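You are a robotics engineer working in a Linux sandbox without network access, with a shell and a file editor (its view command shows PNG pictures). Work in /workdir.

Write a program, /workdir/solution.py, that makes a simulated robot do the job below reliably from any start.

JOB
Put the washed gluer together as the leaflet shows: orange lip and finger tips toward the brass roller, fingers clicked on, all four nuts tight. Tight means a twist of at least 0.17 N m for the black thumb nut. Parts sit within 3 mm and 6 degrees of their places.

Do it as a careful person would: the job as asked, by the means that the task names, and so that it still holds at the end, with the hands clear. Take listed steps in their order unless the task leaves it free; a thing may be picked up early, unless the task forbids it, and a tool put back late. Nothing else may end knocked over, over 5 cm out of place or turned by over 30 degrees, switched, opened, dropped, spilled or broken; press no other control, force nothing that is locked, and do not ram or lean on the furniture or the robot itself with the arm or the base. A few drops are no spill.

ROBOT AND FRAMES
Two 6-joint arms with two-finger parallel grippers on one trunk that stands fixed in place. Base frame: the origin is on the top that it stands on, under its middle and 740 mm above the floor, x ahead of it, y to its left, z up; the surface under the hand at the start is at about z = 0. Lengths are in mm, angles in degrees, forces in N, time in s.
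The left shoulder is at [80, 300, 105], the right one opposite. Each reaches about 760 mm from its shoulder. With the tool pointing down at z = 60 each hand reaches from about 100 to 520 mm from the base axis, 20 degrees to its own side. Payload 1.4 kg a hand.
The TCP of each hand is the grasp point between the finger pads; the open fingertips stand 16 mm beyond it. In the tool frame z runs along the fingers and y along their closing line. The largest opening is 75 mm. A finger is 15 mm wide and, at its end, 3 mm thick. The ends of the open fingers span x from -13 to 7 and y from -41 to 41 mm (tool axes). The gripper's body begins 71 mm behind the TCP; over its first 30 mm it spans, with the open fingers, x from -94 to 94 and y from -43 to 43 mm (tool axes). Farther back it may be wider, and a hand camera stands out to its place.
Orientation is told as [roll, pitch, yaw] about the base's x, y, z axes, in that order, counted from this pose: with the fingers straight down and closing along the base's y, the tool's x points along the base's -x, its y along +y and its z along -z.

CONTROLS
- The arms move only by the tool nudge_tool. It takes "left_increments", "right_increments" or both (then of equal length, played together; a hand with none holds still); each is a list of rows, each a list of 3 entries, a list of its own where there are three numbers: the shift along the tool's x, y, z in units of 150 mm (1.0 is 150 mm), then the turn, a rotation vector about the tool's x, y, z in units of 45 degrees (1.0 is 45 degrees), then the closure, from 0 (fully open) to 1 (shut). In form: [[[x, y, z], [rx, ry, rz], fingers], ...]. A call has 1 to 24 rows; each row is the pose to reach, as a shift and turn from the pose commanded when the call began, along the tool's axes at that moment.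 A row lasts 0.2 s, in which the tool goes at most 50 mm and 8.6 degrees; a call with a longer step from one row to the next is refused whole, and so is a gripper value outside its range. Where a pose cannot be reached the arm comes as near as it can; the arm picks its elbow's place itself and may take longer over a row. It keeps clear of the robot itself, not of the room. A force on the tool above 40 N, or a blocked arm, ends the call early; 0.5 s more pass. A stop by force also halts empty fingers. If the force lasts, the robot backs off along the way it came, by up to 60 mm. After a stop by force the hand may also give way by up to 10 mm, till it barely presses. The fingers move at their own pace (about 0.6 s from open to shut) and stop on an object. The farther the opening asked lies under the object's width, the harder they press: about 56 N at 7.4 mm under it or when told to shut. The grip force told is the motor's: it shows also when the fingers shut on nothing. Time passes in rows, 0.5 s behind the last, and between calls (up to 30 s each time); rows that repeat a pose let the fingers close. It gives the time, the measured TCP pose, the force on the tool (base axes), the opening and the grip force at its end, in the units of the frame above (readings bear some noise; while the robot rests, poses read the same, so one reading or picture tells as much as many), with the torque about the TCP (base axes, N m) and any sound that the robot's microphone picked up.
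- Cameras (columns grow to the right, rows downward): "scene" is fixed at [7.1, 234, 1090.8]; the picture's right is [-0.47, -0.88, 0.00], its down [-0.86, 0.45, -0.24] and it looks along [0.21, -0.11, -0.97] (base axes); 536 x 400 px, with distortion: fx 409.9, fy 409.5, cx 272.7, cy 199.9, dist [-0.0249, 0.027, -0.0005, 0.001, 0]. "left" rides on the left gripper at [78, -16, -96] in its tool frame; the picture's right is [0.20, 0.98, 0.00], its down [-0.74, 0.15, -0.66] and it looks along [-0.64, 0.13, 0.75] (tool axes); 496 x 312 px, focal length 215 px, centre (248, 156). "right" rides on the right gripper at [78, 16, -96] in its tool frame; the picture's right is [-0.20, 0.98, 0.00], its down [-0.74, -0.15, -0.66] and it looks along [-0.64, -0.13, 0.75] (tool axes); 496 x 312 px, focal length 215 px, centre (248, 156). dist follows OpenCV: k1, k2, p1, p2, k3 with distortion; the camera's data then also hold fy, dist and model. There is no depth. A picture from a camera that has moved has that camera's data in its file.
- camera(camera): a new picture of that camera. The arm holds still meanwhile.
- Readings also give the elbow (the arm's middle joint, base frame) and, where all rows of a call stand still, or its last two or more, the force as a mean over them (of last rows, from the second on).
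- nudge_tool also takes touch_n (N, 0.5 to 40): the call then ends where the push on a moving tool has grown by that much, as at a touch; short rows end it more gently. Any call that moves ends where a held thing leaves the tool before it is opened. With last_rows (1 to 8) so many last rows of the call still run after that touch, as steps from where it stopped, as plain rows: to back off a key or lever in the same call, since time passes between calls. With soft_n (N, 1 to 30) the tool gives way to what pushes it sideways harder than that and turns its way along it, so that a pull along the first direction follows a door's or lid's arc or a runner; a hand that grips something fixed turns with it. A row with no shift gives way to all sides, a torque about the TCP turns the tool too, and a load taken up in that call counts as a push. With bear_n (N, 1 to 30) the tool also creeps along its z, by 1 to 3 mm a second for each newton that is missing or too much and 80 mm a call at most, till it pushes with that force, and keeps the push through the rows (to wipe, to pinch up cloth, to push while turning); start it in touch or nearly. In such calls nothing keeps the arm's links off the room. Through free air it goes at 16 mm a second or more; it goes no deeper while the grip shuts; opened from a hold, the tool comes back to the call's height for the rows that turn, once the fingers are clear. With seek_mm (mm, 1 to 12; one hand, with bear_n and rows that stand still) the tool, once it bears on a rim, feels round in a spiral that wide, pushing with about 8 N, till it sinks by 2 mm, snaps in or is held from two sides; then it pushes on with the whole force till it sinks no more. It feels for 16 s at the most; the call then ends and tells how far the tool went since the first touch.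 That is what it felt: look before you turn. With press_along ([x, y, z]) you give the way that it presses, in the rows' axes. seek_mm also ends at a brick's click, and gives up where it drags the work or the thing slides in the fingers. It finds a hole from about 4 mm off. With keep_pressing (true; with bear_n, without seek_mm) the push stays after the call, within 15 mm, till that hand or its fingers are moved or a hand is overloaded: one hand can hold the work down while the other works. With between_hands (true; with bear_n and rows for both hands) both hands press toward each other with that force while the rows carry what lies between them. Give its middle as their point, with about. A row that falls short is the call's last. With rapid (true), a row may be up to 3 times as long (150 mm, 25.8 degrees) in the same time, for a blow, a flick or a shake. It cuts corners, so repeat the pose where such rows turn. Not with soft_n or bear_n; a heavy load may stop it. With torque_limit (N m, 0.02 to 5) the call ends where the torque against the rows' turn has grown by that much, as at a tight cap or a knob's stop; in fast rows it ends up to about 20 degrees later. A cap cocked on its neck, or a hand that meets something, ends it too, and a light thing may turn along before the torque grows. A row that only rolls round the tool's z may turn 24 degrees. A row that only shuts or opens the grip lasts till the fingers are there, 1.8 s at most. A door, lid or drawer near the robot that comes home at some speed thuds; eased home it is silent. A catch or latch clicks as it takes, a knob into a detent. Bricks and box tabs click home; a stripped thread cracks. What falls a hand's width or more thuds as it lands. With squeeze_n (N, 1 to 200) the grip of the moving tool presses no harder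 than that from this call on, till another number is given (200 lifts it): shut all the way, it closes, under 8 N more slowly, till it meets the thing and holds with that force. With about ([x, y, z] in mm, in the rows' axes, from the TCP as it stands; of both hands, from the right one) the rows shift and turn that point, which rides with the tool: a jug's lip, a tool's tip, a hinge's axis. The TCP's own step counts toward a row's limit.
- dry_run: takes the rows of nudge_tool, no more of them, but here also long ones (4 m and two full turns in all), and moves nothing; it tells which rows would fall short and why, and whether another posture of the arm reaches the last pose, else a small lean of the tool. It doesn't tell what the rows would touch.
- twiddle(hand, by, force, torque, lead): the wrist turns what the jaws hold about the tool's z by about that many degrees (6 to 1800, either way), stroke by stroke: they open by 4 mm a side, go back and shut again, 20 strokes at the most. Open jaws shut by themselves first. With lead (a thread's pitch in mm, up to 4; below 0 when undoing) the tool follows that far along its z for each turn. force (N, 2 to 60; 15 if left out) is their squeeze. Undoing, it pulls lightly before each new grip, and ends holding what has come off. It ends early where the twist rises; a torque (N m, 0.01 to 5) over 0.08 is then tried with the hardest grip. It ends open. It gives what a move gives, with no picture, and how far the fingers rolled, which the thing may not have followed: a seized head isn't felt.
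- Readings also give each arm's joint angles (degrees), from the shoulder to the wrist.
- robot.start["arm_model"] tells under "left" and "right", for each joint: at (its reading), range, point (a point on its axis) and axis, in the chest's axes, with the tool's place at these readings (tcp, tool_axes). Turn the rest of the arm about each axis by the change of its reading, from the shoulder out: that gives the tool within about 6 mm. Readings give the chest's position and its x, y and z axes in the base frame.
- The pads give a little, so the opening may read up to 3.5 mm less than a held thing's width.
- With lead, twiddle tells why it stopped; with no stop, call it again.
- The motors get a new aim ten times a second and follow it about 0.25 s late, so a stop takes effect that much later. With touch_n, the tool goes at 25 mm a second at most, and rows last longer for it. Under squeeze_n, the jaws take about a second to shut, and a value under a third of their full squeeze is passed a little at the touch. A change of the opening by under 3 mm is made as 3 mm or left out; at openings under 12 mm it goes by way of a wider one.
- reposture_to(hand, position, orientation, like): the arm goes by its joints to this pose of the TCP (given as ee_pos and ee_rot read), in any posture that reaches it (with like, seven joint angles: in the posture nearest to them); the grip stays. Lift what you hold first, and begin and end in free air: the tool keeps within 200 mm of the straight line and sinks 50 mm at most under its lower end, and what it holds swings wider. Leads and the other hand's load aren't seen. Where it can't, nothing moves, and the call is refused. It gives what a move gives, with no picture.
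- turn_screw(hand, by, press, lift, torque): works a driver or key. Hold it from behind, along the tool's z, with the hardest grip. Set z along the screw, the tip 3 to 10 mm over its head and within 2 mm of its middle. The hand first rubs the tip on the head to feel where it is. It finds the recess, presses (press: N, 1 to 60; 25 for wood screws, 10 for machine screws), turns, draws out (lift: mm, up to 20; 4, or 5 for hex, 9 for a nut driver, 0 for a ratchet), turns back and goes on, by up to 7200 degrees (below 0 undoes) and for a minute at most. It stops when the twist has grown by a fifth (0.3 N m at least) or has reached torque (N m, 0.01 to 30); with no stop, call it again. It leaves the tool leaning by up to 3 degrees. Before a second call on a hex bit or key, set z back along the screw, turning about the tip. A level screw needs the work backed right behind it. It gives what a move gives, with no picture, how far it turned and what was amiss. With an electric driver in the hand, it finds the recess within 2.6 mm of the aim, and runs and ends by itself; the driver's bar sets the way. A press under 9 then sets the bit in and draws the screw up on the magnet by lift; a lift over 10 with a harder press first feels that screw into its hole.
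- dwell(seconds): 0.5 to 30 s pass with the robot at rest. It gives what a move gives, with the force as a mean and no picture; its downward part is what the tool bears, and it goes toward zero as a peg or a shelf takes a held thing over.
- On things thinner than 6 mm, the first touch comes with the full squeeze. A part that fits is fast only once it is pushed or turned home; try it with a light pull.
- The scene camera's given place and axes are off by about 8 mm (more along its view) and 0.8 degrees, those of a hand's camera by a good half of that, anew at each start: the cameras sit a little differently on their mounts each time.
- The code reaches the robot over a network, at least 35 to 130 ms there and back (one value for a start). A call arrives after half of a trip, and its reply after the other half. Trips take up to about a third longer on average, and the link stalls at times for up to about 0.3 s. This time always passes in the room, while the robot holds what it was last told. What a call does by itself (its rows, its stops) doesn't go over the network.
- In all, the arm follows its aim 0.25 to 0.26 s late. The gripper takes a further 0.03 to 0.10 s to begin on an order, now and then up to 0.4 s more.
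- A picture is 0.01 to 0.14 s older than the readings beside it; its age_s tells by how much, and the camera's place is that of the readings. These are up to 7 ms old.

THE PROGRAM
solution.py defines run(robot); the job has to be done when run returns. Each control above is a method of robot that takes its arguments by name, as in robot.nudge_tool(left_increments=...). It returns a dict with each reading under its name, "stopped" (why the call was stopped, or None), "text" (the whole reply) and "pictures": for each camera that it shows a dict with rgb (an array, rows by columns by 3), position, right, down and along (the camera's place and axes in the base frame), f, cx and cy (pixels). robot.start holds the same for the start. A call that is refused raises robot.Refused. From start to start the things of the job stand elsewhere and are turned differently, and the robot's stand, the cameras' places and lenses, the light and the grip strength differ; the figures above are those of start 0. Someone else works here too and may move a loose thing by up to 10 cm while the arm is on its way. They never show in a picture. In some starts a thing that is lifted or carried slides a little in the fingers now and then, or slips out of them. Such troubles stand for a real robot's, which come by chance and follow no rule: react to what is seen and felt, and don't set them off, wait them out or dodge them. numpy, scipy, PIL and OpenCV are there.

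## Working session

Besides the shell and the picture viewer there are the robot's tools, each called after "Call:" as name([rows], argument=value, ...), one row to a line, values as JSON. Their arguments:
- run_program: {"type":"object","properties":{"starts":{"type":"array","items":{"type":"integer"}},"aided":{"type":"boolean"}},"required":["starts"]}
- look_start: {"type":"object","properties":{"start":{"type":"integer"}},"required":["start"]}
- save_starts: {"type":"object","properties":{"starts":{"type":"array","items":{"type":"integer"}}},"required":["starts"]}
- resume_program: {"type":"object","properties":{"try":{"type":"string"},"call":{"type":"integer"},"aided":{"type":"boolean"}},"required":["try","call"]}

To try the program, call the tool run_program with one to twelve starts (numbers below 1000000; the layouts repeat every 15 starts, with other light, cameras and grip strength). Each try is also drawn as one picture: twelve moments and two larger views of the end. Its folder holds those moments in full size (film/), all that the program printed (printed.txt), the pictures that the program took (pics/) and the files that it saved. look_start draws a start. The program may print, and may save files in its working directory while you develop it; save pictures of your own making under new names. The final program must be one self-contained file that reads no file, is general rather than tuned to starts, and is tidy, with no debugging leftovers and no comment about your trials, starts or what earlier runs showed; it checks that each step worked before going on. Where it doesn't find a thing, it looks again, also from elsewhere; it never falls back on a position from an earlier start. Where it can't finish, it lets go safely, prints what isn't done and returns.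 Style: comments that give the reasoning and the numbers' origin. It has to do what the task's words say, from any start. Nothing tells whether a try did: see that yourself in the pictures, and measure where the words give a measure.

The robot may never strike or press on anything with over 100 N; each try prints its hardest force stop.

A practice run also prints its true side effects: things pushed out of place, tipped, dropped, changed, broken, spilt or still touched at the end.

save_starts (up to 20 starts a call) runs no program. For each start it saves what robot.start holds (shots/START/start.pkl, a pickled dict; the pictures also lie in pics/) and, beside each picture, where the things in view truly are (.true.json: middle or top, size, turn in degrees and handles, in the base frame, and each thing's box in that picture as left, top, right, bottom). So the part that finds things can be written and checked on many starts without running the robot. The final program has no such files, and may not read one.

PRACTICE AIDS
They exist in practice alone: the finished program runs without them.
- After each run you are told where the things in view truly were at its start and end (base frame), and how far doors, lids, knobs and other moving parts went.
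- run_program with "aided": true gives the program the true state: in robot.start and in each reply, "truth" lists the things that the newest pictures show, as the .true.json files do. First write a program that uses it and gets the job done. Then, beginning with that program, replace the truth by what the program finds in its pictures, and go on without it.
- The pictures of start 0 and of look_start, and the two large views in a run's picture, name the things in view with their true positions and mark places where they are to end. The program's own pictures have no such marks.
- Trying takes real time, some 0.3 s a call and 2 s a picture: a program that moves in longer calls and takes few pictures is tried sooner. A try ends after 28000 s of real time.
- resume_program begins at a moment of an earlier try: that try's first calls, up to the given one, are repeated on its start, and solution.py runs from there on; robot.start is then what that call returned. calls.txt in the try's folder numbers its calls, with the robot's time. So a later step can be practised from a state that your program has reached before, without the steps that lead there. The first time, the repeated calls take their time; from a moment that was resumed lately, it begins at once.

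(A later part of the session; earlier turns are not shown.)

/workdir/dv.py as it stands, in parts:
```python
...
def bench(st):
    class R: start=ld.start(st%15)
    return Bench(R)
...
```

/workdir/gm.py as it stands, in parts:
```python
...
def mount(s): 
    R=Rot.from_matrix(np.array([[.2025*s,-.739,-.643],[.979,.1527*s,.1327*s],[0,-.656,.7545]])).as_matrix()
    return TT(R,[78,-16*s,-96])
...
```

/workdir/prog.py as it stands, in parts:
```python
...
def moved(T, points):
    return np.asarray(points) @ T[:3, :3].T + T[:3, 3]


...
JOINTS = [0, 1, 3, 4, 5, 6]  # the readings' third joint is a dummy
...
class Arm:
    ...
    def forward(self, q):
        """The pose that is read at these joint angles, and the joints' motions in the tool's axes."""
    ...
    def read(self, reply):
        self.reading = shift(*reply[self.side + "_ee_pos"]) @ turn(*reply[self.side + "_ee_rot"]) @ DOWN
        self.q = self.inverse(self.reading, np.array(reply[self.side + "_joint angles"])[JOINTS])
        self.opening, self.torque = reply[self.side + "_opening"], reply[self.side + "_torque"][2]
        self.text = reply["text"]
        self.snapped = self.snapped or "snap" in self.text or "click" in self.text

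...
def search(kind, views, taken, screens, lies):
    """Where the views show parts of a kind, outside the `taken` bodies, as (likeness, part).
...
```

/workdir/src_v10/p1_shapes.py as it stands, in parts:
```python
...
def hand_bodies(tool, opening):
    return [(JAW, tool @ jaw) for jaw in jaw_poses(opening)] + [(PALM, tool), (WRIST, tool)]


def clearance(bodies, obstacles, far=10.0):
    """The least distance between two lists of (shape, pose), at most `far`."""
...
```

```bash
cd /workdir && cat src/p3_arm.py
```

```text
# ---------------------------------------------------------------------------------------------
# The arms
# ---------------------------------------------------------------------------------------------

JOINTS = [0, 1, 3, 4, 5, 6]  # the readings' third joint is a dummy
OPEN = 75.0
STIFFNESS = np.array([80.0, 85, 80, 10, 10, 10])  # N m per radian, from the joints' give under a load
STRAIGHTEST = 39.0  # with the elbow bent less than this, the readings go off by 5 to 15 mm
FRICTION = 0.1  # degrees by which a sliding joint trails its aim
# A joint sticks up to 0.4 degrees off its aim. A shake that dies away leaves it in the middle.
SHAKE = np.outer([0.9, -0.8, 0.7, -0.6, 0.5, -0.4, 0.3, 0], [1, 1, -1, 1, 1, 1])


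class Arm:
    """One arm. Its methods take true poses and allow for the errors of the readings."""

    def __init__(self, robot, side):
        self.robot, self.side = robot, side
        self.sign = 1 if side == "left" else -1
        model, chest = robot.start["arm_model"][side], np.round(robot.start["chest position"])
        self.rest, self.range = np.array(model["at"])[JOINTS], np.array(model["range"], float)[JOINTS]
        self.range[2, 0] = STRAIGHTEST
        axes, points = np.array(model["axis"])[JOINTS], np.array(model["point"])[JOINTS] + chest
        self.foot = points[0] * [1, 1, 0]
        self.screws = np.zeros((6, 4, 4))
        for screw, axis, point in zip(self.screws, axes / norm(axes, axis=1, keepdims=True), points):
            screw[:3] = np.c_[skew(axis), np.cross(point, axis)]
        self.rest_pose = shift(*model["tcp"] + chest)
        self.rest_pose[:3, :3] = Rotation.from_matrix(np.array(model["tool_axes"]).T).as_matrix()
        self.set_errors(np.zeros(18))
        self.q, self.snapped = self.rest, False
        self.read(robot.start)
        first = View(robot.start["pictures"][side])
        self.table = first.table  # as this camera shows it
        self.mount = self.told_mount = inv(self.reading) @ first.camera
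        self.aim, self.aim_known = self.reading, False  # the commanded pose, which no reply tells
        self.goal = self.q  # where the joints are meant to be
        self.trim = np.zeros(6)  # what the aim needs beyond that, in degrees
        self.weight, self.load_point = 0.0, np.zeros(3)  # the load, and its place in the tool's axes
        self.grip = OPEN  # the opening asked for
        self.held = None
        self.stop = ""  # why a move was last cut short

    # Kinematics

    def set_errors(self, errors):
        """The readings' errors: six joint offsets, a move of the tool and a move of the foot (radians)."""
        self.errors, self.offsets = errors, np.degrees(errors[:6])
        # The range binds both the reading, which is commanded, and the true angle, which meets the end stop.
        self.limits = self.range - np.c_[np.minimum(self.offsets, 0), np.maximum(self.offsets, 0)]
        self.tool_error, self.foot_error = twist(errors[6:12]), about(self.foot, twist(errors[12:]))

    def forward(self, q):
        """The pose that is read at these joint angles, and the joints' motions in the tool's axes."""
        t = np.radians(q - self.rest)[:, None, None]
        turns = np.eye(4) + np.sin(t) * self.screws + (1 - np.cos(t)) * (self.screws @ self.screws)
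        chain = [self.rest_pose]
        for T in turns[::-1]:
            chain.append(T @ chain[-1])
        outer = np.array(chain[5::-1])
        motions = inv(outer) @ self.screws @ outer
        return chain[-1], motions[:, [0, 1, 2, 2, 0, 1], [3, 3, 3, 1, 2, 0]].T

    def inverse(self, pose, q):
        scale = np.array([1, 1, 1, 200, 200, 200])  # the wrist is about 200 mm long
        for _ in range(25):
            here, J = self.forward(q)
            error, J = scale * untwist(inv(here) @ pose), scale[:, None] * J
            if abs(error).max() < 0.01:
                return q
            step = np.degrees(np.linalg.solve(J.T @ J + 9 * np.eye(6), J.T @ error))
            q = q + step * min(1, 25 / abs(step).max())
        return None

    def pose_at(self, q):
        return self.foot_error @ self.forward(q + self.offsets)[0] @ self.tool_error

    def joints_for(self, pose, near=None, spare=1.0):
        """Joint angles for a true pose, or None if it would leave less than `spare` degrees to a limit."""
        if near is None:
            bearing = self.bearing_of(pose[:3, 3])
            roll = (yaw_of(pose @ DOWN) - bearing + 180) % 360 - 180
            near = np.array([-self.sign * bearing, 30, 80, 60, 90, self.sign * roll])
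        q = self.inverse(inv(self.foot_error) @ pose @ inv(self.tool_error), near + self.offsets)
        return None if q is None or self.spare(q - self.offsets) < spare else q - self.offsets

    def needs(self, pose, near=None):
        q = self.joints_for(pose, near, spare=0.5)
        if q is None:
            raise Trouble("it is out of reach")
        return q

    def spare(self, q):
        return min((q - self.limits[:, 0]).min(), (self.limits[:, 1] - q).min())

    def bearing_of(self, point):
        return np.degrees(np.arctan2(point[1] - self.foot[1], point[0] - self.foot[0]))

    def lifted(self, q, height):
        """Joint angles that much higher, or None; the tool leans as far as the joints' ranges need it."""
        pose, spare = raised(self.pose_at(q), height), min(4, self.spare(q))
        higher = self.joints_for(pose, q, spare)
        if higher is not None:
            return higher
        low, high = (self.limits + [spare - 0.01, 0.01 - spare]).T
        nearest = least_squares(lambda each: untwist(inv(pose) @ self.pose_at(each)) * [1, 1, 1, 10, 10, 10], q,
                                bounds=(low, high))
        return nearest.x if norm(nearest.fun[:3]) < 2 else None

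    def give(self, q, force):
        """By how much the aim must lead the joints for the tool to exert a force at the load point."""
        J = self.forward(q)[1]
        force = (self.foot_error @ self.forward(q + self.offsets)[0])[:3, :3].T @ force
        return np.degrees(J.T @ np.r_[force, np.cross(self.load_point, force)] / 1000 / STIFFNESS)

    # Commands

    @property
    def pose(self):
        return self.pose_at(self.q)

    @property
    def lag(self):
        """How far the load point is from its goal, in the base's axes."""
        return moved(self.pose, self.load_point) - moved(self.pose_at(self.goal), self.load_point)

    def read(self, reply):
        self.reading = shift(*reply[self.side + "_ee_pos"]) @ turn(*reply[self.side + "_ee_rot"]) @ DOWN
        self.q = self.inverse(self.reading, np.array(reply[self.side + "_joint angles"])[JOINTS])
        self.opening, self.torque = reply[self.side + "_opening"], reply[self.side + "_torque"][2]
        self.text = reply["text"]
        self.snapped = self.snapped or "snap" in self.text or "click" in self.text

    def rows(self, poses):
        steps = [untwist(inv(self.aim) @ pose) for pose in poses]
        for last, x in zip(steps, steps[1:]):
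            if norm(x[3:] - last[3:]) > np.pi:  # past half a turn, a rotation vector flips
                x[3:] *= 1 - 2 * np.pi / norm(x[3:])
        return {self.side + "_increments": [[list(x[:3] / 150), list(np.degrees(x[3:]) / 45), 1 - self.grip / OPEN]
                                            for x in steps]}

    def send(self, aims):
        """Plays a row for each set of joint angles."""
        poses = [self.aim]
        for q in aims:
            last, pose = poses[-1], self.forward(q)[0]
            distance, angle = gap(last, pose)
            count = int(max(distance / 48, angle / 8.2)) + 1  # a row may be 50 mm and 8.6 degrees long
            poses += [blend(last, pose, (k + 1) / count) for k in range(count)]
        for first in range(1, len(poses), 24):
            reply = self.robot.nudge_tool(**self.rows(poses[first:first + 24]))
            self.read(reply)
            self.aim = poses[first:first + 24][-1]
            if reply["stopped"] or "out of reach" in self.text:
                self.aim, self.goal = self.reading, self.q
                self.aim_known = "now the measured one" in self.text
                note('STOP', self.side, reply["stopped"], [l for l in self.text.split('\n') if 'reach' in l])  # dbg
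                self.stop = reply["stopped"] or "the pose is out of reach"
                raise Trouble(self.stop)

    def aim_for(self, q, push=0.0):
        return q + self.trim + self.give(q, np.array([0, 0, self.weight - push]))

    def renew_aim(self):
        """Makes the commanded pose known again by the one call that takes an absolute pose."""
        angles = Rotation.from_matrix((self.aim @ DOWN)[:3, :3]).as_euler("xyz", degrees=True)
        try:
            self.read(self.robot.reposture_to(hand=self.side, position=list(self.aim[:3, 3]),
                                              orientation=list(angles), like=list(np.insert(self.q, 2, 0))))
            self.aim_known, self.trim = True, np.zeros(6)
        except self.robot.Refused:
            pass  # settling makes up for a wrong aim, only more slowly

    def correct_aim(self):
        """In free air: puts most of a miss of the goal down to the commanded pose, and makes up for it."""
        here, goal = self.forward(self.q)[0], self.forward(self.goal)[0]
        self.aim = blend(goal, here, 0.7) @ inv(goal) @ self.aim
        self.send([self.aim_for(self.goal)] * 2)

    def follow(self, path, push=0.0, shake=False):
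        """Goes through a list of joint angles, one a row, leading each moving joint by its friction."""
        steps = np.diff([self.goal] + list(path), axis=0)
        aims = [self.aim_for(q, push) + FRICTION * np.tanh(step / 0.05) for q, step in zip(path, steps)]
        self.goal = path[-1]
        self.send(aims + list(self.aim_for(self.goal, push) + SHAKE) if shake else aims)

    def eased(self, a, b):
        """The rows from one set of joint angles to another, slow at both ends."""
        distance, angle = gap(self.pose_at(a), self.pose_at(b))
        count = int(max(distance / 28, angle / 5, abs(b - a).max() / 5)) + 2
        return [a + share * (b - a) for share in 0.5 - 0.5 * np.cos(np.pi * np.arange(1, count + 1) / count)]

    def straight(self, pose, step=10.0, push=0.0, shake=False):
        """Goes in a straight line, `step` mm a row."""
        start, path = self.pose_at(self.goal), [self.goal]
        distance, angle = gap(start, pose)
        count = int(max(distance, 3 * angle) / step) + 1
        for k in range(count):
            path.append(self.joints_for(blend(start, pose, (k + 1) / count), path[-1], 0))
            if path[-1] is None:
                raise Trouble("the way is out of reach")
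        self.follow(path[1:], push, shake)

    def rise(self, height):
        path = [self.lifted(self.goal, z) for z in np.linspace(0, height, int(height / 8) + 2)[1:]]
        self.follow([self.goal] + [q for q in path if q is not None])

    def shake(self):
        self.send(self.aim_for(self.goal) + SHAKE)

    def go(self, pose, tolerance=0.8):
        """Goes straight to a pose in free air and settles there; on the way it learns the weight that it carries."""
        self.straight(pose, shake=True)
        likely = self.held.kind.weight if self.held else 0.0
        for attempt in range(5):
            if attempt:
                self.shake()
            lag, error = self.lag, self.goal - self.q
            # Each landing scatters by 0.4 mm, so little is learnt from a small miss.
            gain = 0.9 if norm(lag) > 2.5 else 0.2
            per_newton = self.give(self.goal, np.array([0, 0, 1.0]))
            extra = per_newton @ error / (per_newton @ per_newton)
            # The limits keep a hand that is held up from pressing harder and harder.
            self.weight = np.clip(self.weight + gain * extra, likely - 2, likely + 2.5)
            self.trim = np.clip(self.trim + 0.5 * gain * (error - extra * per_newton), -1.5, 1.5)
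            if norm(lag[:2]) < tolerance and abs(lag[2]) < 2 * tolerance:
                break
        note('   go', attempt, lag, self.weight, self.trim)  # dbg
        if norm(lag) > 5:
            self.relax(likely)
            self.aim_known = False
            raise Trouble("the hand is held up")

    def relax(self, weight):
        """Stops pushing: the arm stays where it is and bears this weight."""
        self.goal, self.weight, self.trim = self.q, weight, np.zeros(6)
        self.send([self.aim_for(self.goal)] * 2)

    def set_grip(self, opening, squeeze=200):
        self.grip = float(np.clip(opening, 0, OPEN))
        self.read(self.robot.nudge_tool(**self.rows([self.aim] * 3), squeeze_n=squeeze))

    def picture(self):
        view = View(self.robot.camera(camera=self.side)["pictures"][self.side], self.table)
        view.arm, view.q, view.opening = self, self.q, self.opening
        self.mount_camera(view)
        keep(self, view)  # dbg
        return view

    def mount_camera(self, view):
        view.tool = self.pose_at(view.q)
        view.camera = view.tool @ self.mount
        view.blockers = hand_bodies(inv(self.mount), view.opening)[:3]

    def calibrate_camera(self):
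        """Finds the camera's place on the hand from the outlines of the fingers at three openings."""
        views = []
        for opening in (15, 45, OPEN):
            self.set_grip(opening)
            views.append(self.picture())
        fit = fit_hand(views, inv(self.told_mount))
        note('mount', self.side, fit.share, untwist(fit.pose @ self.told_mount) * U)  # dbg
        self.mount = inv(fit.pose)
        return fit.share > 0.75  # a wrong place gives 0.65 at most, the right one 0.85 or more


def fit_hand(views, told):
    """The tool's pose in the camera's axes. It is up to 11 mm off the told one along each axis, but hardly turned."""
    for view in views:
        view.camera, view.blockers = np.eye(4), []
    offsets = grid(19, 1.0, np.eye(3))
    votes = sum(view.votes(JAW, told @ jaw, offsets) for view in views for jaw in jaw_poses(view.opening))
    prior, fits = np.diag(sigmas(4, 0.5) ** -2.0), []
    for _ in range(8):
        best = offsets[votes.argmax()]
        votes[norm(offsets - best, axis=1) < 2.5] = 0
        tool = shift(*best) @ told
        for reach in (4, 3, 2, 2, 1.5, 1.5):
            parts = []
            for view in views:
                jaws = [tool @ jaw for jaw in jaw_poses(view.opening)]
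                for jaw, other in (jaws, jaws[::-1]):
                    parts.append(view.equations(view.visible_edges(JAW, jaw, [(JAW, other)]), jaw, np.eye(4), reach))
            H, g, share = (sum(column) for column in zip(*parts))
            tool = twist(np.linalg.solve(H + prior, g - prior @ untwist(tool @ inv(told)))) @ tool
        fits.append(Fit(tool, share / len(parts)))
    return max(fits, key=lambda fit: fit.share)
```

```bash
cd /workdir && grep -h "STOP" runs/0[2-4]*/notes.txt | grep -i "body" | cut -c1-200 | head -30; grep -l "robot's body" runs/0[2-4]*/notes.txt; grep -n "def hand_bodies" -A22 src/p1_shapes.py; grep -n "def hand_shape\|JAW\b" src/p1_shapes.py; cat dv.py | head -60
```

```text
[804 p158] STOP right None ["right hand out of reach, approached as far as the arm can: row 3 (row 3: the arm would meet the robot's body; short by 3.0 mm and 0.0 degrees)"]
[1607 p202] STOP left None ["left hand out of reach, approached as far as the arm can: row 3 (row 3: the arm would meet the robot's body; short by 5.0 mm and 0.0 degrees)"]
[141 p41] STOP right None ["right hand out of reach, approached as far as the arm can: row 3 (row 3: the arm would meet the robot's body; short by 10.0 mm and 0.0 degrees)"]
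[168 p48] STOP right None ["right hand out of reach, approached as far as the arm can: row 3 (row 3: the arm would meet the robot's body; short by 10.0 mm and 0.0 degrees)"]
[195 p55] STOP right None ["right hand out of reach, approached as far as the arm can: row 3 (row 3: the arm would meet the robot's body; short by 10.0 mm and 0.0 degrees)"]
[222 p62] STOP right None ["right hand out of reach, approached as far as the arm can: row 3 (row 3: the arm would meet the robot's body; short by 10.0 mm and 0.0 degrees)"]
[249 p69] STOP right None ["right hand out of reach, approached as far as the arm can: row 3 (row 3: the arm would meet the robot's body; short by 9.0 mm and 0.0 degrees)"]
[276 p76] STOP right None ["right hand out of reach, approached as far as the arm can: row 3 (row 3: the arm would meet the robot's body; short by 10.0 mm and 0.0 degrees)"]
[303 p83] STOP right None ["right hand out of reach, approached as far as the arm can: row 3 (row 3: the arm would meet the robot's body; short by 10.0 mm and 0.0 degrees)"]
[330 p90] STOP right None ["right hand out of reach, approached as far as the arm can: row 3 (row 3: the arm would meet the robot's body; short by 10.0 mm and 0.0 degrees)"]
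[404 p103] STOP left None ["left hand out of reach, approached as far as the arm can: row 24 (row 24: the arm would meet the robot's body; short by 4.0 mm and 0.0 degrees)"]
[468 p115] STOP right None ["right hand out of reach, approached as far as the arm can: row 4 (row 4: the arm would meet the robot's body; short by 6.0 mm and 0.0 degrees)"]
[475 p116] STOP right None ["right hand out of reach, approached as far as the arm can: row 3 (row 3: the arm would meet the robot's body; short by 10.0 mm and 0.0 degrees)"]
[786 p151] STOP right None ["right hand out of reach, approached as far as the arm can: row 2 (row 2: the arm would meet the robot's body; short by 3.0 mm and 0.0 degrees)"]
[1389 p182] STOP right None ["right hand out of reach, approached as far as the arm can: row 3 (row 3: the arm would meet the robot's body; short by 9.0 mm and 0.0 degrees)"]
[1576 p206] STOP right None ["right hand out of reach, approached as far as the arm can: row 2 (row 2: the arm would meet the robot's body; short by 3.0 mm and 1.0 degrees)"]
[1594 p209] STOP right None ["right hand out of reach, approached as far as the arm can: row 2 (row 2: the arm would meet the robot's body; short by 4.0 mm and 0.0 degrees)"]
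[1609 p212] STOP right None ["right hand out of reach, approached as far as the arm can: row 7 (row 7: the arm would meet the robot's body; short by 4.0 mm and 1.0 degrees)"]
runs/021_start31/notes.txt
runs/024_start42/notes.txt
runs/025_start36/notes.txt
runs/025_start45/notes.txt
runs/030_start91/notes.txt
runs/042_start109/notes.txt
runs/042_start66/notes.txt
314:def hand_bodies(tool, opening):
315-    return [(JAW, tool @ jaw) for jaw in jaw_poses(opening)] + [(PALM, tool), (WRIST, tool)]
316-
317-
318-def clearance(bodies, obstacles, far=10.0):
319-    """The least distance between two lists of (shape, pose), at most `far`."""
320-    least = far
321-    for a, pose_a in bodies:
322-        back = inv(pose_a)
323-        for b, pose_b in obstacles:
324-            b_in_a = back @ pose_b
325-            # Most pairs are settled by their bounding boxes.
326-            if (abs(moved(b_in_a, b.centre) - a.centre) < a.half + abs(b_in_a[:3, :3]) @ b.half + far).all():
327-                least = min(least, a.distance(moved(b_in_a, b.skin), far).min(),
328-                            b.distance(moved(inv(b_in_a), a.skin), far).min())
329-    return least
330-
331-
332-def lowest(bodies):
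333-    return min(moved(pose, shape.corners)[:, 2].min() for shape, pose in bodies)
307:FRAME, JAW, PALM, WRIST = frame_shape(), jaw_shape(), palm_shape(), wrist_shape()
315:    return [(JAW, tool @ jaw) for jaw in jaw_poses(opening)] + [(PALM, tool), (WRIST, tool)]
from prog import *
import ld, time, pickle
from ld import grid as tiles, save, vd, nviews, small
def bench(st):
    class R: start=ld.start(st%15)
    return Bench(R)
TINT={}
def tint(run,st,d):
    import glob,os
    k=run,st,d['side']
    if k not in TINT:
        for f in sorted(os.listdir(ld.rundir(run,st)+'/views')):
            e=vd(run,st,int(f[:3]))
            if e['side']==d['side']: break
        TINT[k]=View(dict(e['pic'],rgb=e['rgb'])).table
    return TINT[k]
def load(run,st,n,b=None,cal=None):
    d=vd(run,st,n); v=View(dict(d['pic'],rgb=d['rgb']),tint(run,st,d)); v.q,v.opening,v.tool=d['q'],d['opening'],d['tool']; v.side=d['side']; v.truth=d['truth']; v.d=d
    v.camera=v.tool@d['mount']; v.blockers=hand_bodies(inv(d['mount']),v.opening)[:3]
    if b is not None:
        v.arm=b.arms[d['side']=='right']; v.arm.mount_camera(v)
    return v
def draw(v,items,k=2,others=(),crop=None,gamma=.7):
    im=cv2.resize(ld.gam(v.rgb,gamma),None,fx=k,fy=k,interpolation=cv2.INTER_CUBIC); cols=[(255,255,0),(255,0,255),(0,255,255),(255,0,0),(255,255,255)]; pts=[]
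    for i,(s,p) in enumerate(items):
        rows=v.visible_edges(s,p,[o for o in others if o[1] is not p])
        uv=(v.project_edges(rows,p)[1]+.5)*k if len(rows) else []
        for x,y in uv: im[int(y),int(x)]=cols[i%5]; pts.append((x,y))
    if crop is not None:
        c=(v.pixels(moved(inv(v.camera),np.array([crop[0]],float)))[0]*k).astype(int); w,h=crop[1]*k//2,crop[2]*k//2
        im=np.pad(im,((2000,2000),(2000,2000),(0,0)))[2000+c[1]-h:2000+c[1]+h,2000+c[0]-w:2000+c[0]+w]
    return np.ascontiguousarray(im[::-1,::-1])
def calibrated(run,st):
    b=bench(st); c=pickle.load(open(ld.rundir(run,st)+'/cal.pkl','rb')); b.frame=c['frame']
    for a,e,m in zip(b.arms,c['errors'],c['mounts']): a.set_errors(e); a.mount=m
    return b
def all_truth(run,st):
    T={}
    for n in range(nviews(run,st)):
        for t in vd(run,st,n)['truth'] or []: T[t['name'],tuple(t['centre'])]=t
    return list(T.values())
def stocked(run,st):
    b=calibrated(run,st); V=[load(run,st,n,b) for n in range(nviews(run,st))]; V=[v for v in V if v.opening>70]
    L,P=pickle.load(open(ld.rundir(run,st)+'/found.pkl','rb')); K={k.name:k for k in KINDS}
    if run==12:
        for v in V: v.camera=raised(v.camera,2.1)
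        for a in b.arms:
            e=a.errors.copy(); e[14]+=2.1; a.set_errors(e)
    b.leaflet=[(LEAFLET,l) for l in L]; b.parts=[Part(K[n],p) for n,p in P]; b.bare=Overhead(V,0)
    b.fixtures += [(CRADLE, part.pose) for part in b.parts if part.kind in (BRASS_ROLLER, BLACK_ROLLER)]
    return b
KN={k.name+getattr(e,'label',''):e for k in KINDS for e in [k]+k.toppled}
def scene(v):
    w=v.d['world']; items=[(FRAME,w['frame'])]; held=None
    for n,p,ih,f in w['parts']:
        if p is None: held=(KN[n].shape,v.tool@ih)
        elif f: items.append((KN[n].shape,p))
    return items,held
def job_at(run,st,left):
    class R: start=ld.start(st%15); Refused=KeyError
```

```bash
cd /workdir && grep -n "== brass finger\|TROUBLE\|step \|SLID" runs/042_start66/notes.txt | cut -c1-200 | sed -n 1,80p
```

```text
90:[112 p35] step 19 clock 116.10
120:[144 p42] step 18 clock 188.10
128:[154 p44] TROUBLE stopped in row 6 (left hand): the held thing left the tool; the commanded pose is now the measured one
159:[210 p57] step 17 clock 286.20
169:[226 p61]   held SLID 77/97 [ 1.1   0.25  1.23  0.02 -3.33  0.26]
184:[248 p64] step 16 clock 347.70
193:[260 p67]   held SLID 62/89 [-0.58  0.19 -1.51 -0.05 -0.64 -0.18]
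212:[279 p71] step 15 clock 393.40
215:[285 p72] TROUBLE it is not where it was
228:[307 p79]   held SLID 71/89 [ 1.2  -0.81  1.12 -1.18  0.01  0.49]
247:[329 p83]   held SLID 64/89 [-0.56  0.3  -0.28  0.56 -5.48 -0.64]
260:[342 p85] step 14 clock 494.10
273:[359 p90]   held SLID 68/85 [ 1.83 -0.31 -0.51 -0.23  1.99 -0.14]
292:[374 p93] step 13 clock 543.50
293:[374 p93] == brass finger ('right', (0, 0, 3), 0, 14) True seat  [387.43  24.6   56.8    0.     0.     1.6 ]
302:[387 p97]   held SLID 67/88 [ 2.1  -0.18  0.64 -0.22 -5.37 -0.52]
304:[387 p97] TROUBLE it is out of reach
309:[401 p98] == brass finger ('right', (0, 0, 3), 0, 21) True seat  [387.43  24.6   56.8    0.     0.     1.6 ]
344:[446 p106] step 12 clock 655.90
345:[446 p106] == brass finger ('right', (0, 0, 3), 0, 21) True seat  [386.22  68.09  56.8    0.     0.     1.6 ]
353:[457 p109]   held SLID 80/92 [ 0.03 -0.3  -0.36 -0.13 -4.16 -0.18]
354:[457 p109] TROUBLE it is out of reach
359:[466 p110] == brass finger ('right', (0, 0, 3), 180, -7) False rest  [200.   0.   0.   0.   0. -60.]
372:[488 p114] == brass finger ('left', (0, 0, 3), 0, 7) True seat  [386.22  68.09  56.8    0.     0.     1.6 ]
402:[538 p121] step 11 clock 803.60
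403:[538 p121] == brass finger ('right', (0, 0, 3), 0, 14) False rest  [200.   0.   0.   0.   0.  40.]
416:[561 p125] == brass finger ('left', (0, 0, 3), 0, 0) True seat  [385.   111.57  56.8    0.     0.     1.6 ]
424:[575 p128]   held SLID 82/96 [ 0.08  0.15  1.91  0.26 -1.73  0.44]
470:[695 p135] step 10 clock 1028.90
493:[734 p143]   held SLID 72/88 [ 0.53  0.11  2.81  0.28 -0.23  0.1 ]
508:[755 p146] step 9 clock 1123.60
533:[786 p153] step 8 clock 1164.80
561:[820 p160] step 7 clock 1216.00
584:[851 p166] step 6 clock 1267.70
607:[880 p172] step 5 clock 1310.00
666:[1052 p180] step 4 clock 1636.00
725:[1209 p188] step 3 clock 1939.30
790:[1389 p196] step 2 clock 2259.40
853:[1564 p204] step 1 clock 2579.20
858:[1576 p206] TROUBLE the pose is out of reach
865:[1594 p209] TROUBLE the pose is out of reach
871:[1609 p212] TROUBLE the pose is out of reach
```

```bash
cd /workdir && export OMP_NUM_THREADS=1 OPENBLAS_NUM_THREADS=1; cat > t79.py <<'E'
from dv import *
import re,glob
for f in ['021_start31','024_start42','025_start36','025_start45','030_start91','042_start109','042_start66']:
    try: txt=open(f'runs/{f}/replies.txt').read()
    except Exception as e: print(f,e); continue
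    st=int(f.split('start')[1]); b=bench(st); seen=0
    for blk in txt.split('\n#'):
        if "robot's body" in blk and 'nudge_tool' in blk[:30] and seen<3:
            seen+=1
            side='right' if 'right hand out of reach' in blk else 'left'
            m=re.search(side+r'_joint angles: \[([^\]]*)\]',blk); q=np.array([float(x) for x in m.group(1).split(',')])[JOINTS]
            a=b.arms[side=='right']; T=a.forward(q)[0]
            hb=hand_bodies(T,20)
            print(f,blk[:5],side,q,T[:3,3],'foot',[round(clearance([h],b.fixtures[:2],80),1) for h in hb],'trunk',[round(clearance([h],b.fixtures[2:],80),1) for h in hb], 'cam', moved(T,a.mount[:3,3]))
E
python3 t79.py; grep -n "def palm_shape" -A28 src/p1_shapes.py
```

```text
021_start31 [Errno 2] No such file or directory: 'runs/021_start31/replies.txt'
024_start42 1607  left [  8.2 -18.6 142.5  42.9  93.4   6.4] [243.77 278.54  24.5 ] foot [80, 80, np.int64(76), np.int64(2)] trunk [80, 80, 80, 80] cam [144.14 261.82  99.54]
025_start36 141 n right [ 86.3 -42.  155.5  22.5  92.3   4.9] [ 77.6  -73.32  55.19] foot [80, 80, np.int64(64), np.int64(11)] trunk [np.int64(12), np.int64(50), np.int64(2), np.int64(24)] cam [  43.41 -194.34   70.44]
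025_start36 168 n right [ 85.7 -41.7 155.2  22.6  91.7   4.4] [ 78.67 -72.76  55.85] foot [80, 80, np.int64(64), np.int64(11)] trunk [np.int64(11), np.int64(51), np.int64(2), np.int64(25)] cam [  44.87 -193.86   71.39]
025_start36 195 n right [ 85.9 -42.  155.4  22.4  92.    4.5] [ 78.67 -72.65  56.08] foot [80, 80, np.int64(64), np.int64(11)] trunk [np.int64(12), np.int64(51), np.int64(2), np.int64(25)] cam [  44.66 -193.77   70.9 ]
025_start45 404 n left [-103.9    6.9  128.2   76.    41.8  -36.8] [131.72 453.03  78.98] foot [80, 80, 80, np.int64(8)] trunk [80, 80, 80, 80] cam [ 49.57 390.09 150.29]
025_start45 468 n right [-65.  -39.  152.9  40.9  63.6 -49.7] [ 174.85 -442.42   38.46] foot [np.int64(33), np.int64(78), np.int64(21), np.int64(11)] trunk [80, 80, 80, 80] cam [  59.17 -402.1    69.79]
025_start45 475 n right [-73.3 -42.5 152.9  44.3  55.1 -55.8] [ 171.   -442.68   50.94] foot [np.int64(32), np.int64(75), np.int64(16), np.int64(9)] trunk [80, 80, 80, 80] cam [  52.59 -402.07   68.79]
030_start91 786 n right [-23.8 -13.8 140.3  43.8  89.5  -9.2] [ 229.12 -380.67   19.59] foot [80, 80, 80, np.int64(8)] trunk [80, 80, 80, 80] cam [ 141.92 -340.56  101.87]
042_start109 1389  right [ 84.5 -32.3 145.3  67.7  86.  -99.9] [ 104.22 -171.18   44.62] foot [np.int64(17), np.int64(70), np.int64(3), np.int64(23)] trunk [80, 80, np.int64(73), 80] cam [ 189.08 -180.27  136.22]
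042_start66 1576  right [ 96.8 -29.6 147.9  59.3  91.2 -77.7] [  90.23 -161.06   31.69] foot [np.int64(25), 80, np.int64(14), np.int64(31)] trunk [80, np.int64(49), np.int64(48), np.int64(69)] cam [ 166.3  -188.61  129.17]
042_start66 1594  right [ 87.  -30.7 148.   60.3  83.7 -87.4] [  92.66 -162.88   28.98] foot [np.int64(25), 80, np.int64(14), np.int64(31)] trunk [80, np.int64(51), np.int64(49), np.int64(71)] cam [ 180.25 -190.45  116.25]
042_start66 1609  right [106.5 -26.8 148.   58.5  98.4 -68.3] [  86.15 -160.29   32.43] foot [np.int64(25), 80, np.int64(13), np.int64(30)] trunk [80, np.int64(51), np.int64(48), np.int64(70)] cam [ 149.71 -187.89  138.48]
286:def palm_shape():
287-    """The racks and rails behind the fingers."""
288-    s = Shape(4.0)
289-    s.box((-94, 8), (-60, 60), (-100, -61))
290-    return s.done()
291-
292-
293-def wrist_shape():
294-    """The camera on its stalk and the wrist's motors, generously."""
295-    s = Shape(6.0)
296-    s.box((8, 95), (-32, 32), (-120, -78))
297-    s.box((-85, 8), (-40, 40), (-230, -100))
298-    return s.done()
299-
300-
301-def post_shape(radius, height):
302-    s = Shape(6.0)
303-    s.rod((0, 0, 0), (0, 0, height), radius)
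304-    return s.done()
305-
306-
307-FRAME, JAW, PALM, WRIST = frame_shape(), jaw_shape(), palm_shape(), wrist_shape()
308-
309-
310-def jaw_poses(opening):
311-    return [shift(y=opening / 2), shift(y=-opening / 2) @ np.diag([1.0, -1, 1, 1])]
312-
313-
314-def hand_bodies(tool, opening):
```

```bash
cd /workdir && grep -h -A3 "dry_run" runs/04*/replies.txt | cut -c1-420 | grep -v "^--" | grep "dry_run" | sed 's/#[0-9]* //' | sed 's/[0-9]\+/N/g' | sort | uniq -c | sort -rn | head; grep -h "fall short" runs/0[34]*/replies.txt | head -5 | cut -c1-600
```

```text
   1528 dry_run every row is in reach
#787 dry_run right hand would fall short: row 16 (row 16: the arm would meet the robot's body; short by 6.0 mm and 0.0 degrees; no clear posture reaches the last pose from here; it does with the tool turned by [-7.0, 13.0, -3.0] degrees about the base axes)
#788 dry_run right hand would fall short: row 18 (row 18: the arm would meet the robot's body; short by 7.0 mm and 0.0 degrees; no clear posture reaches the last pose from here; it does with the tool turned by [-7.0, 13.0, -3.0] degrees about the base axes)
#789 dry_run right hand would fall short: row 20 (row 20: the arm would meet the robot's body; short by 9.0 mm and 0.0 degrees; no clear posture reaches the last pose from here; it does with the tool turned by [-7.0, 13.0, -3.0] degrees about the base axes)
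#790 dry_run right hand would fall short: row 22 (row 22: the arm would meet the robot's body; short by 8.0 mm and 0.0 degrees; no clear posture reaches the last pose from here; it does with the tool turned by [-7.0, 13.0, -3.0] degrees about the base axes)
#791 dry_run right hand would fall short: row 12 (row 12: the arm would meet the robot's body; short by 9.0 mm and 0.0 degrees; no clear posture reaches the last pose from here; it does with the tool turned by [-7.0, 13.0, -3.0] degrees about the base axes)
```

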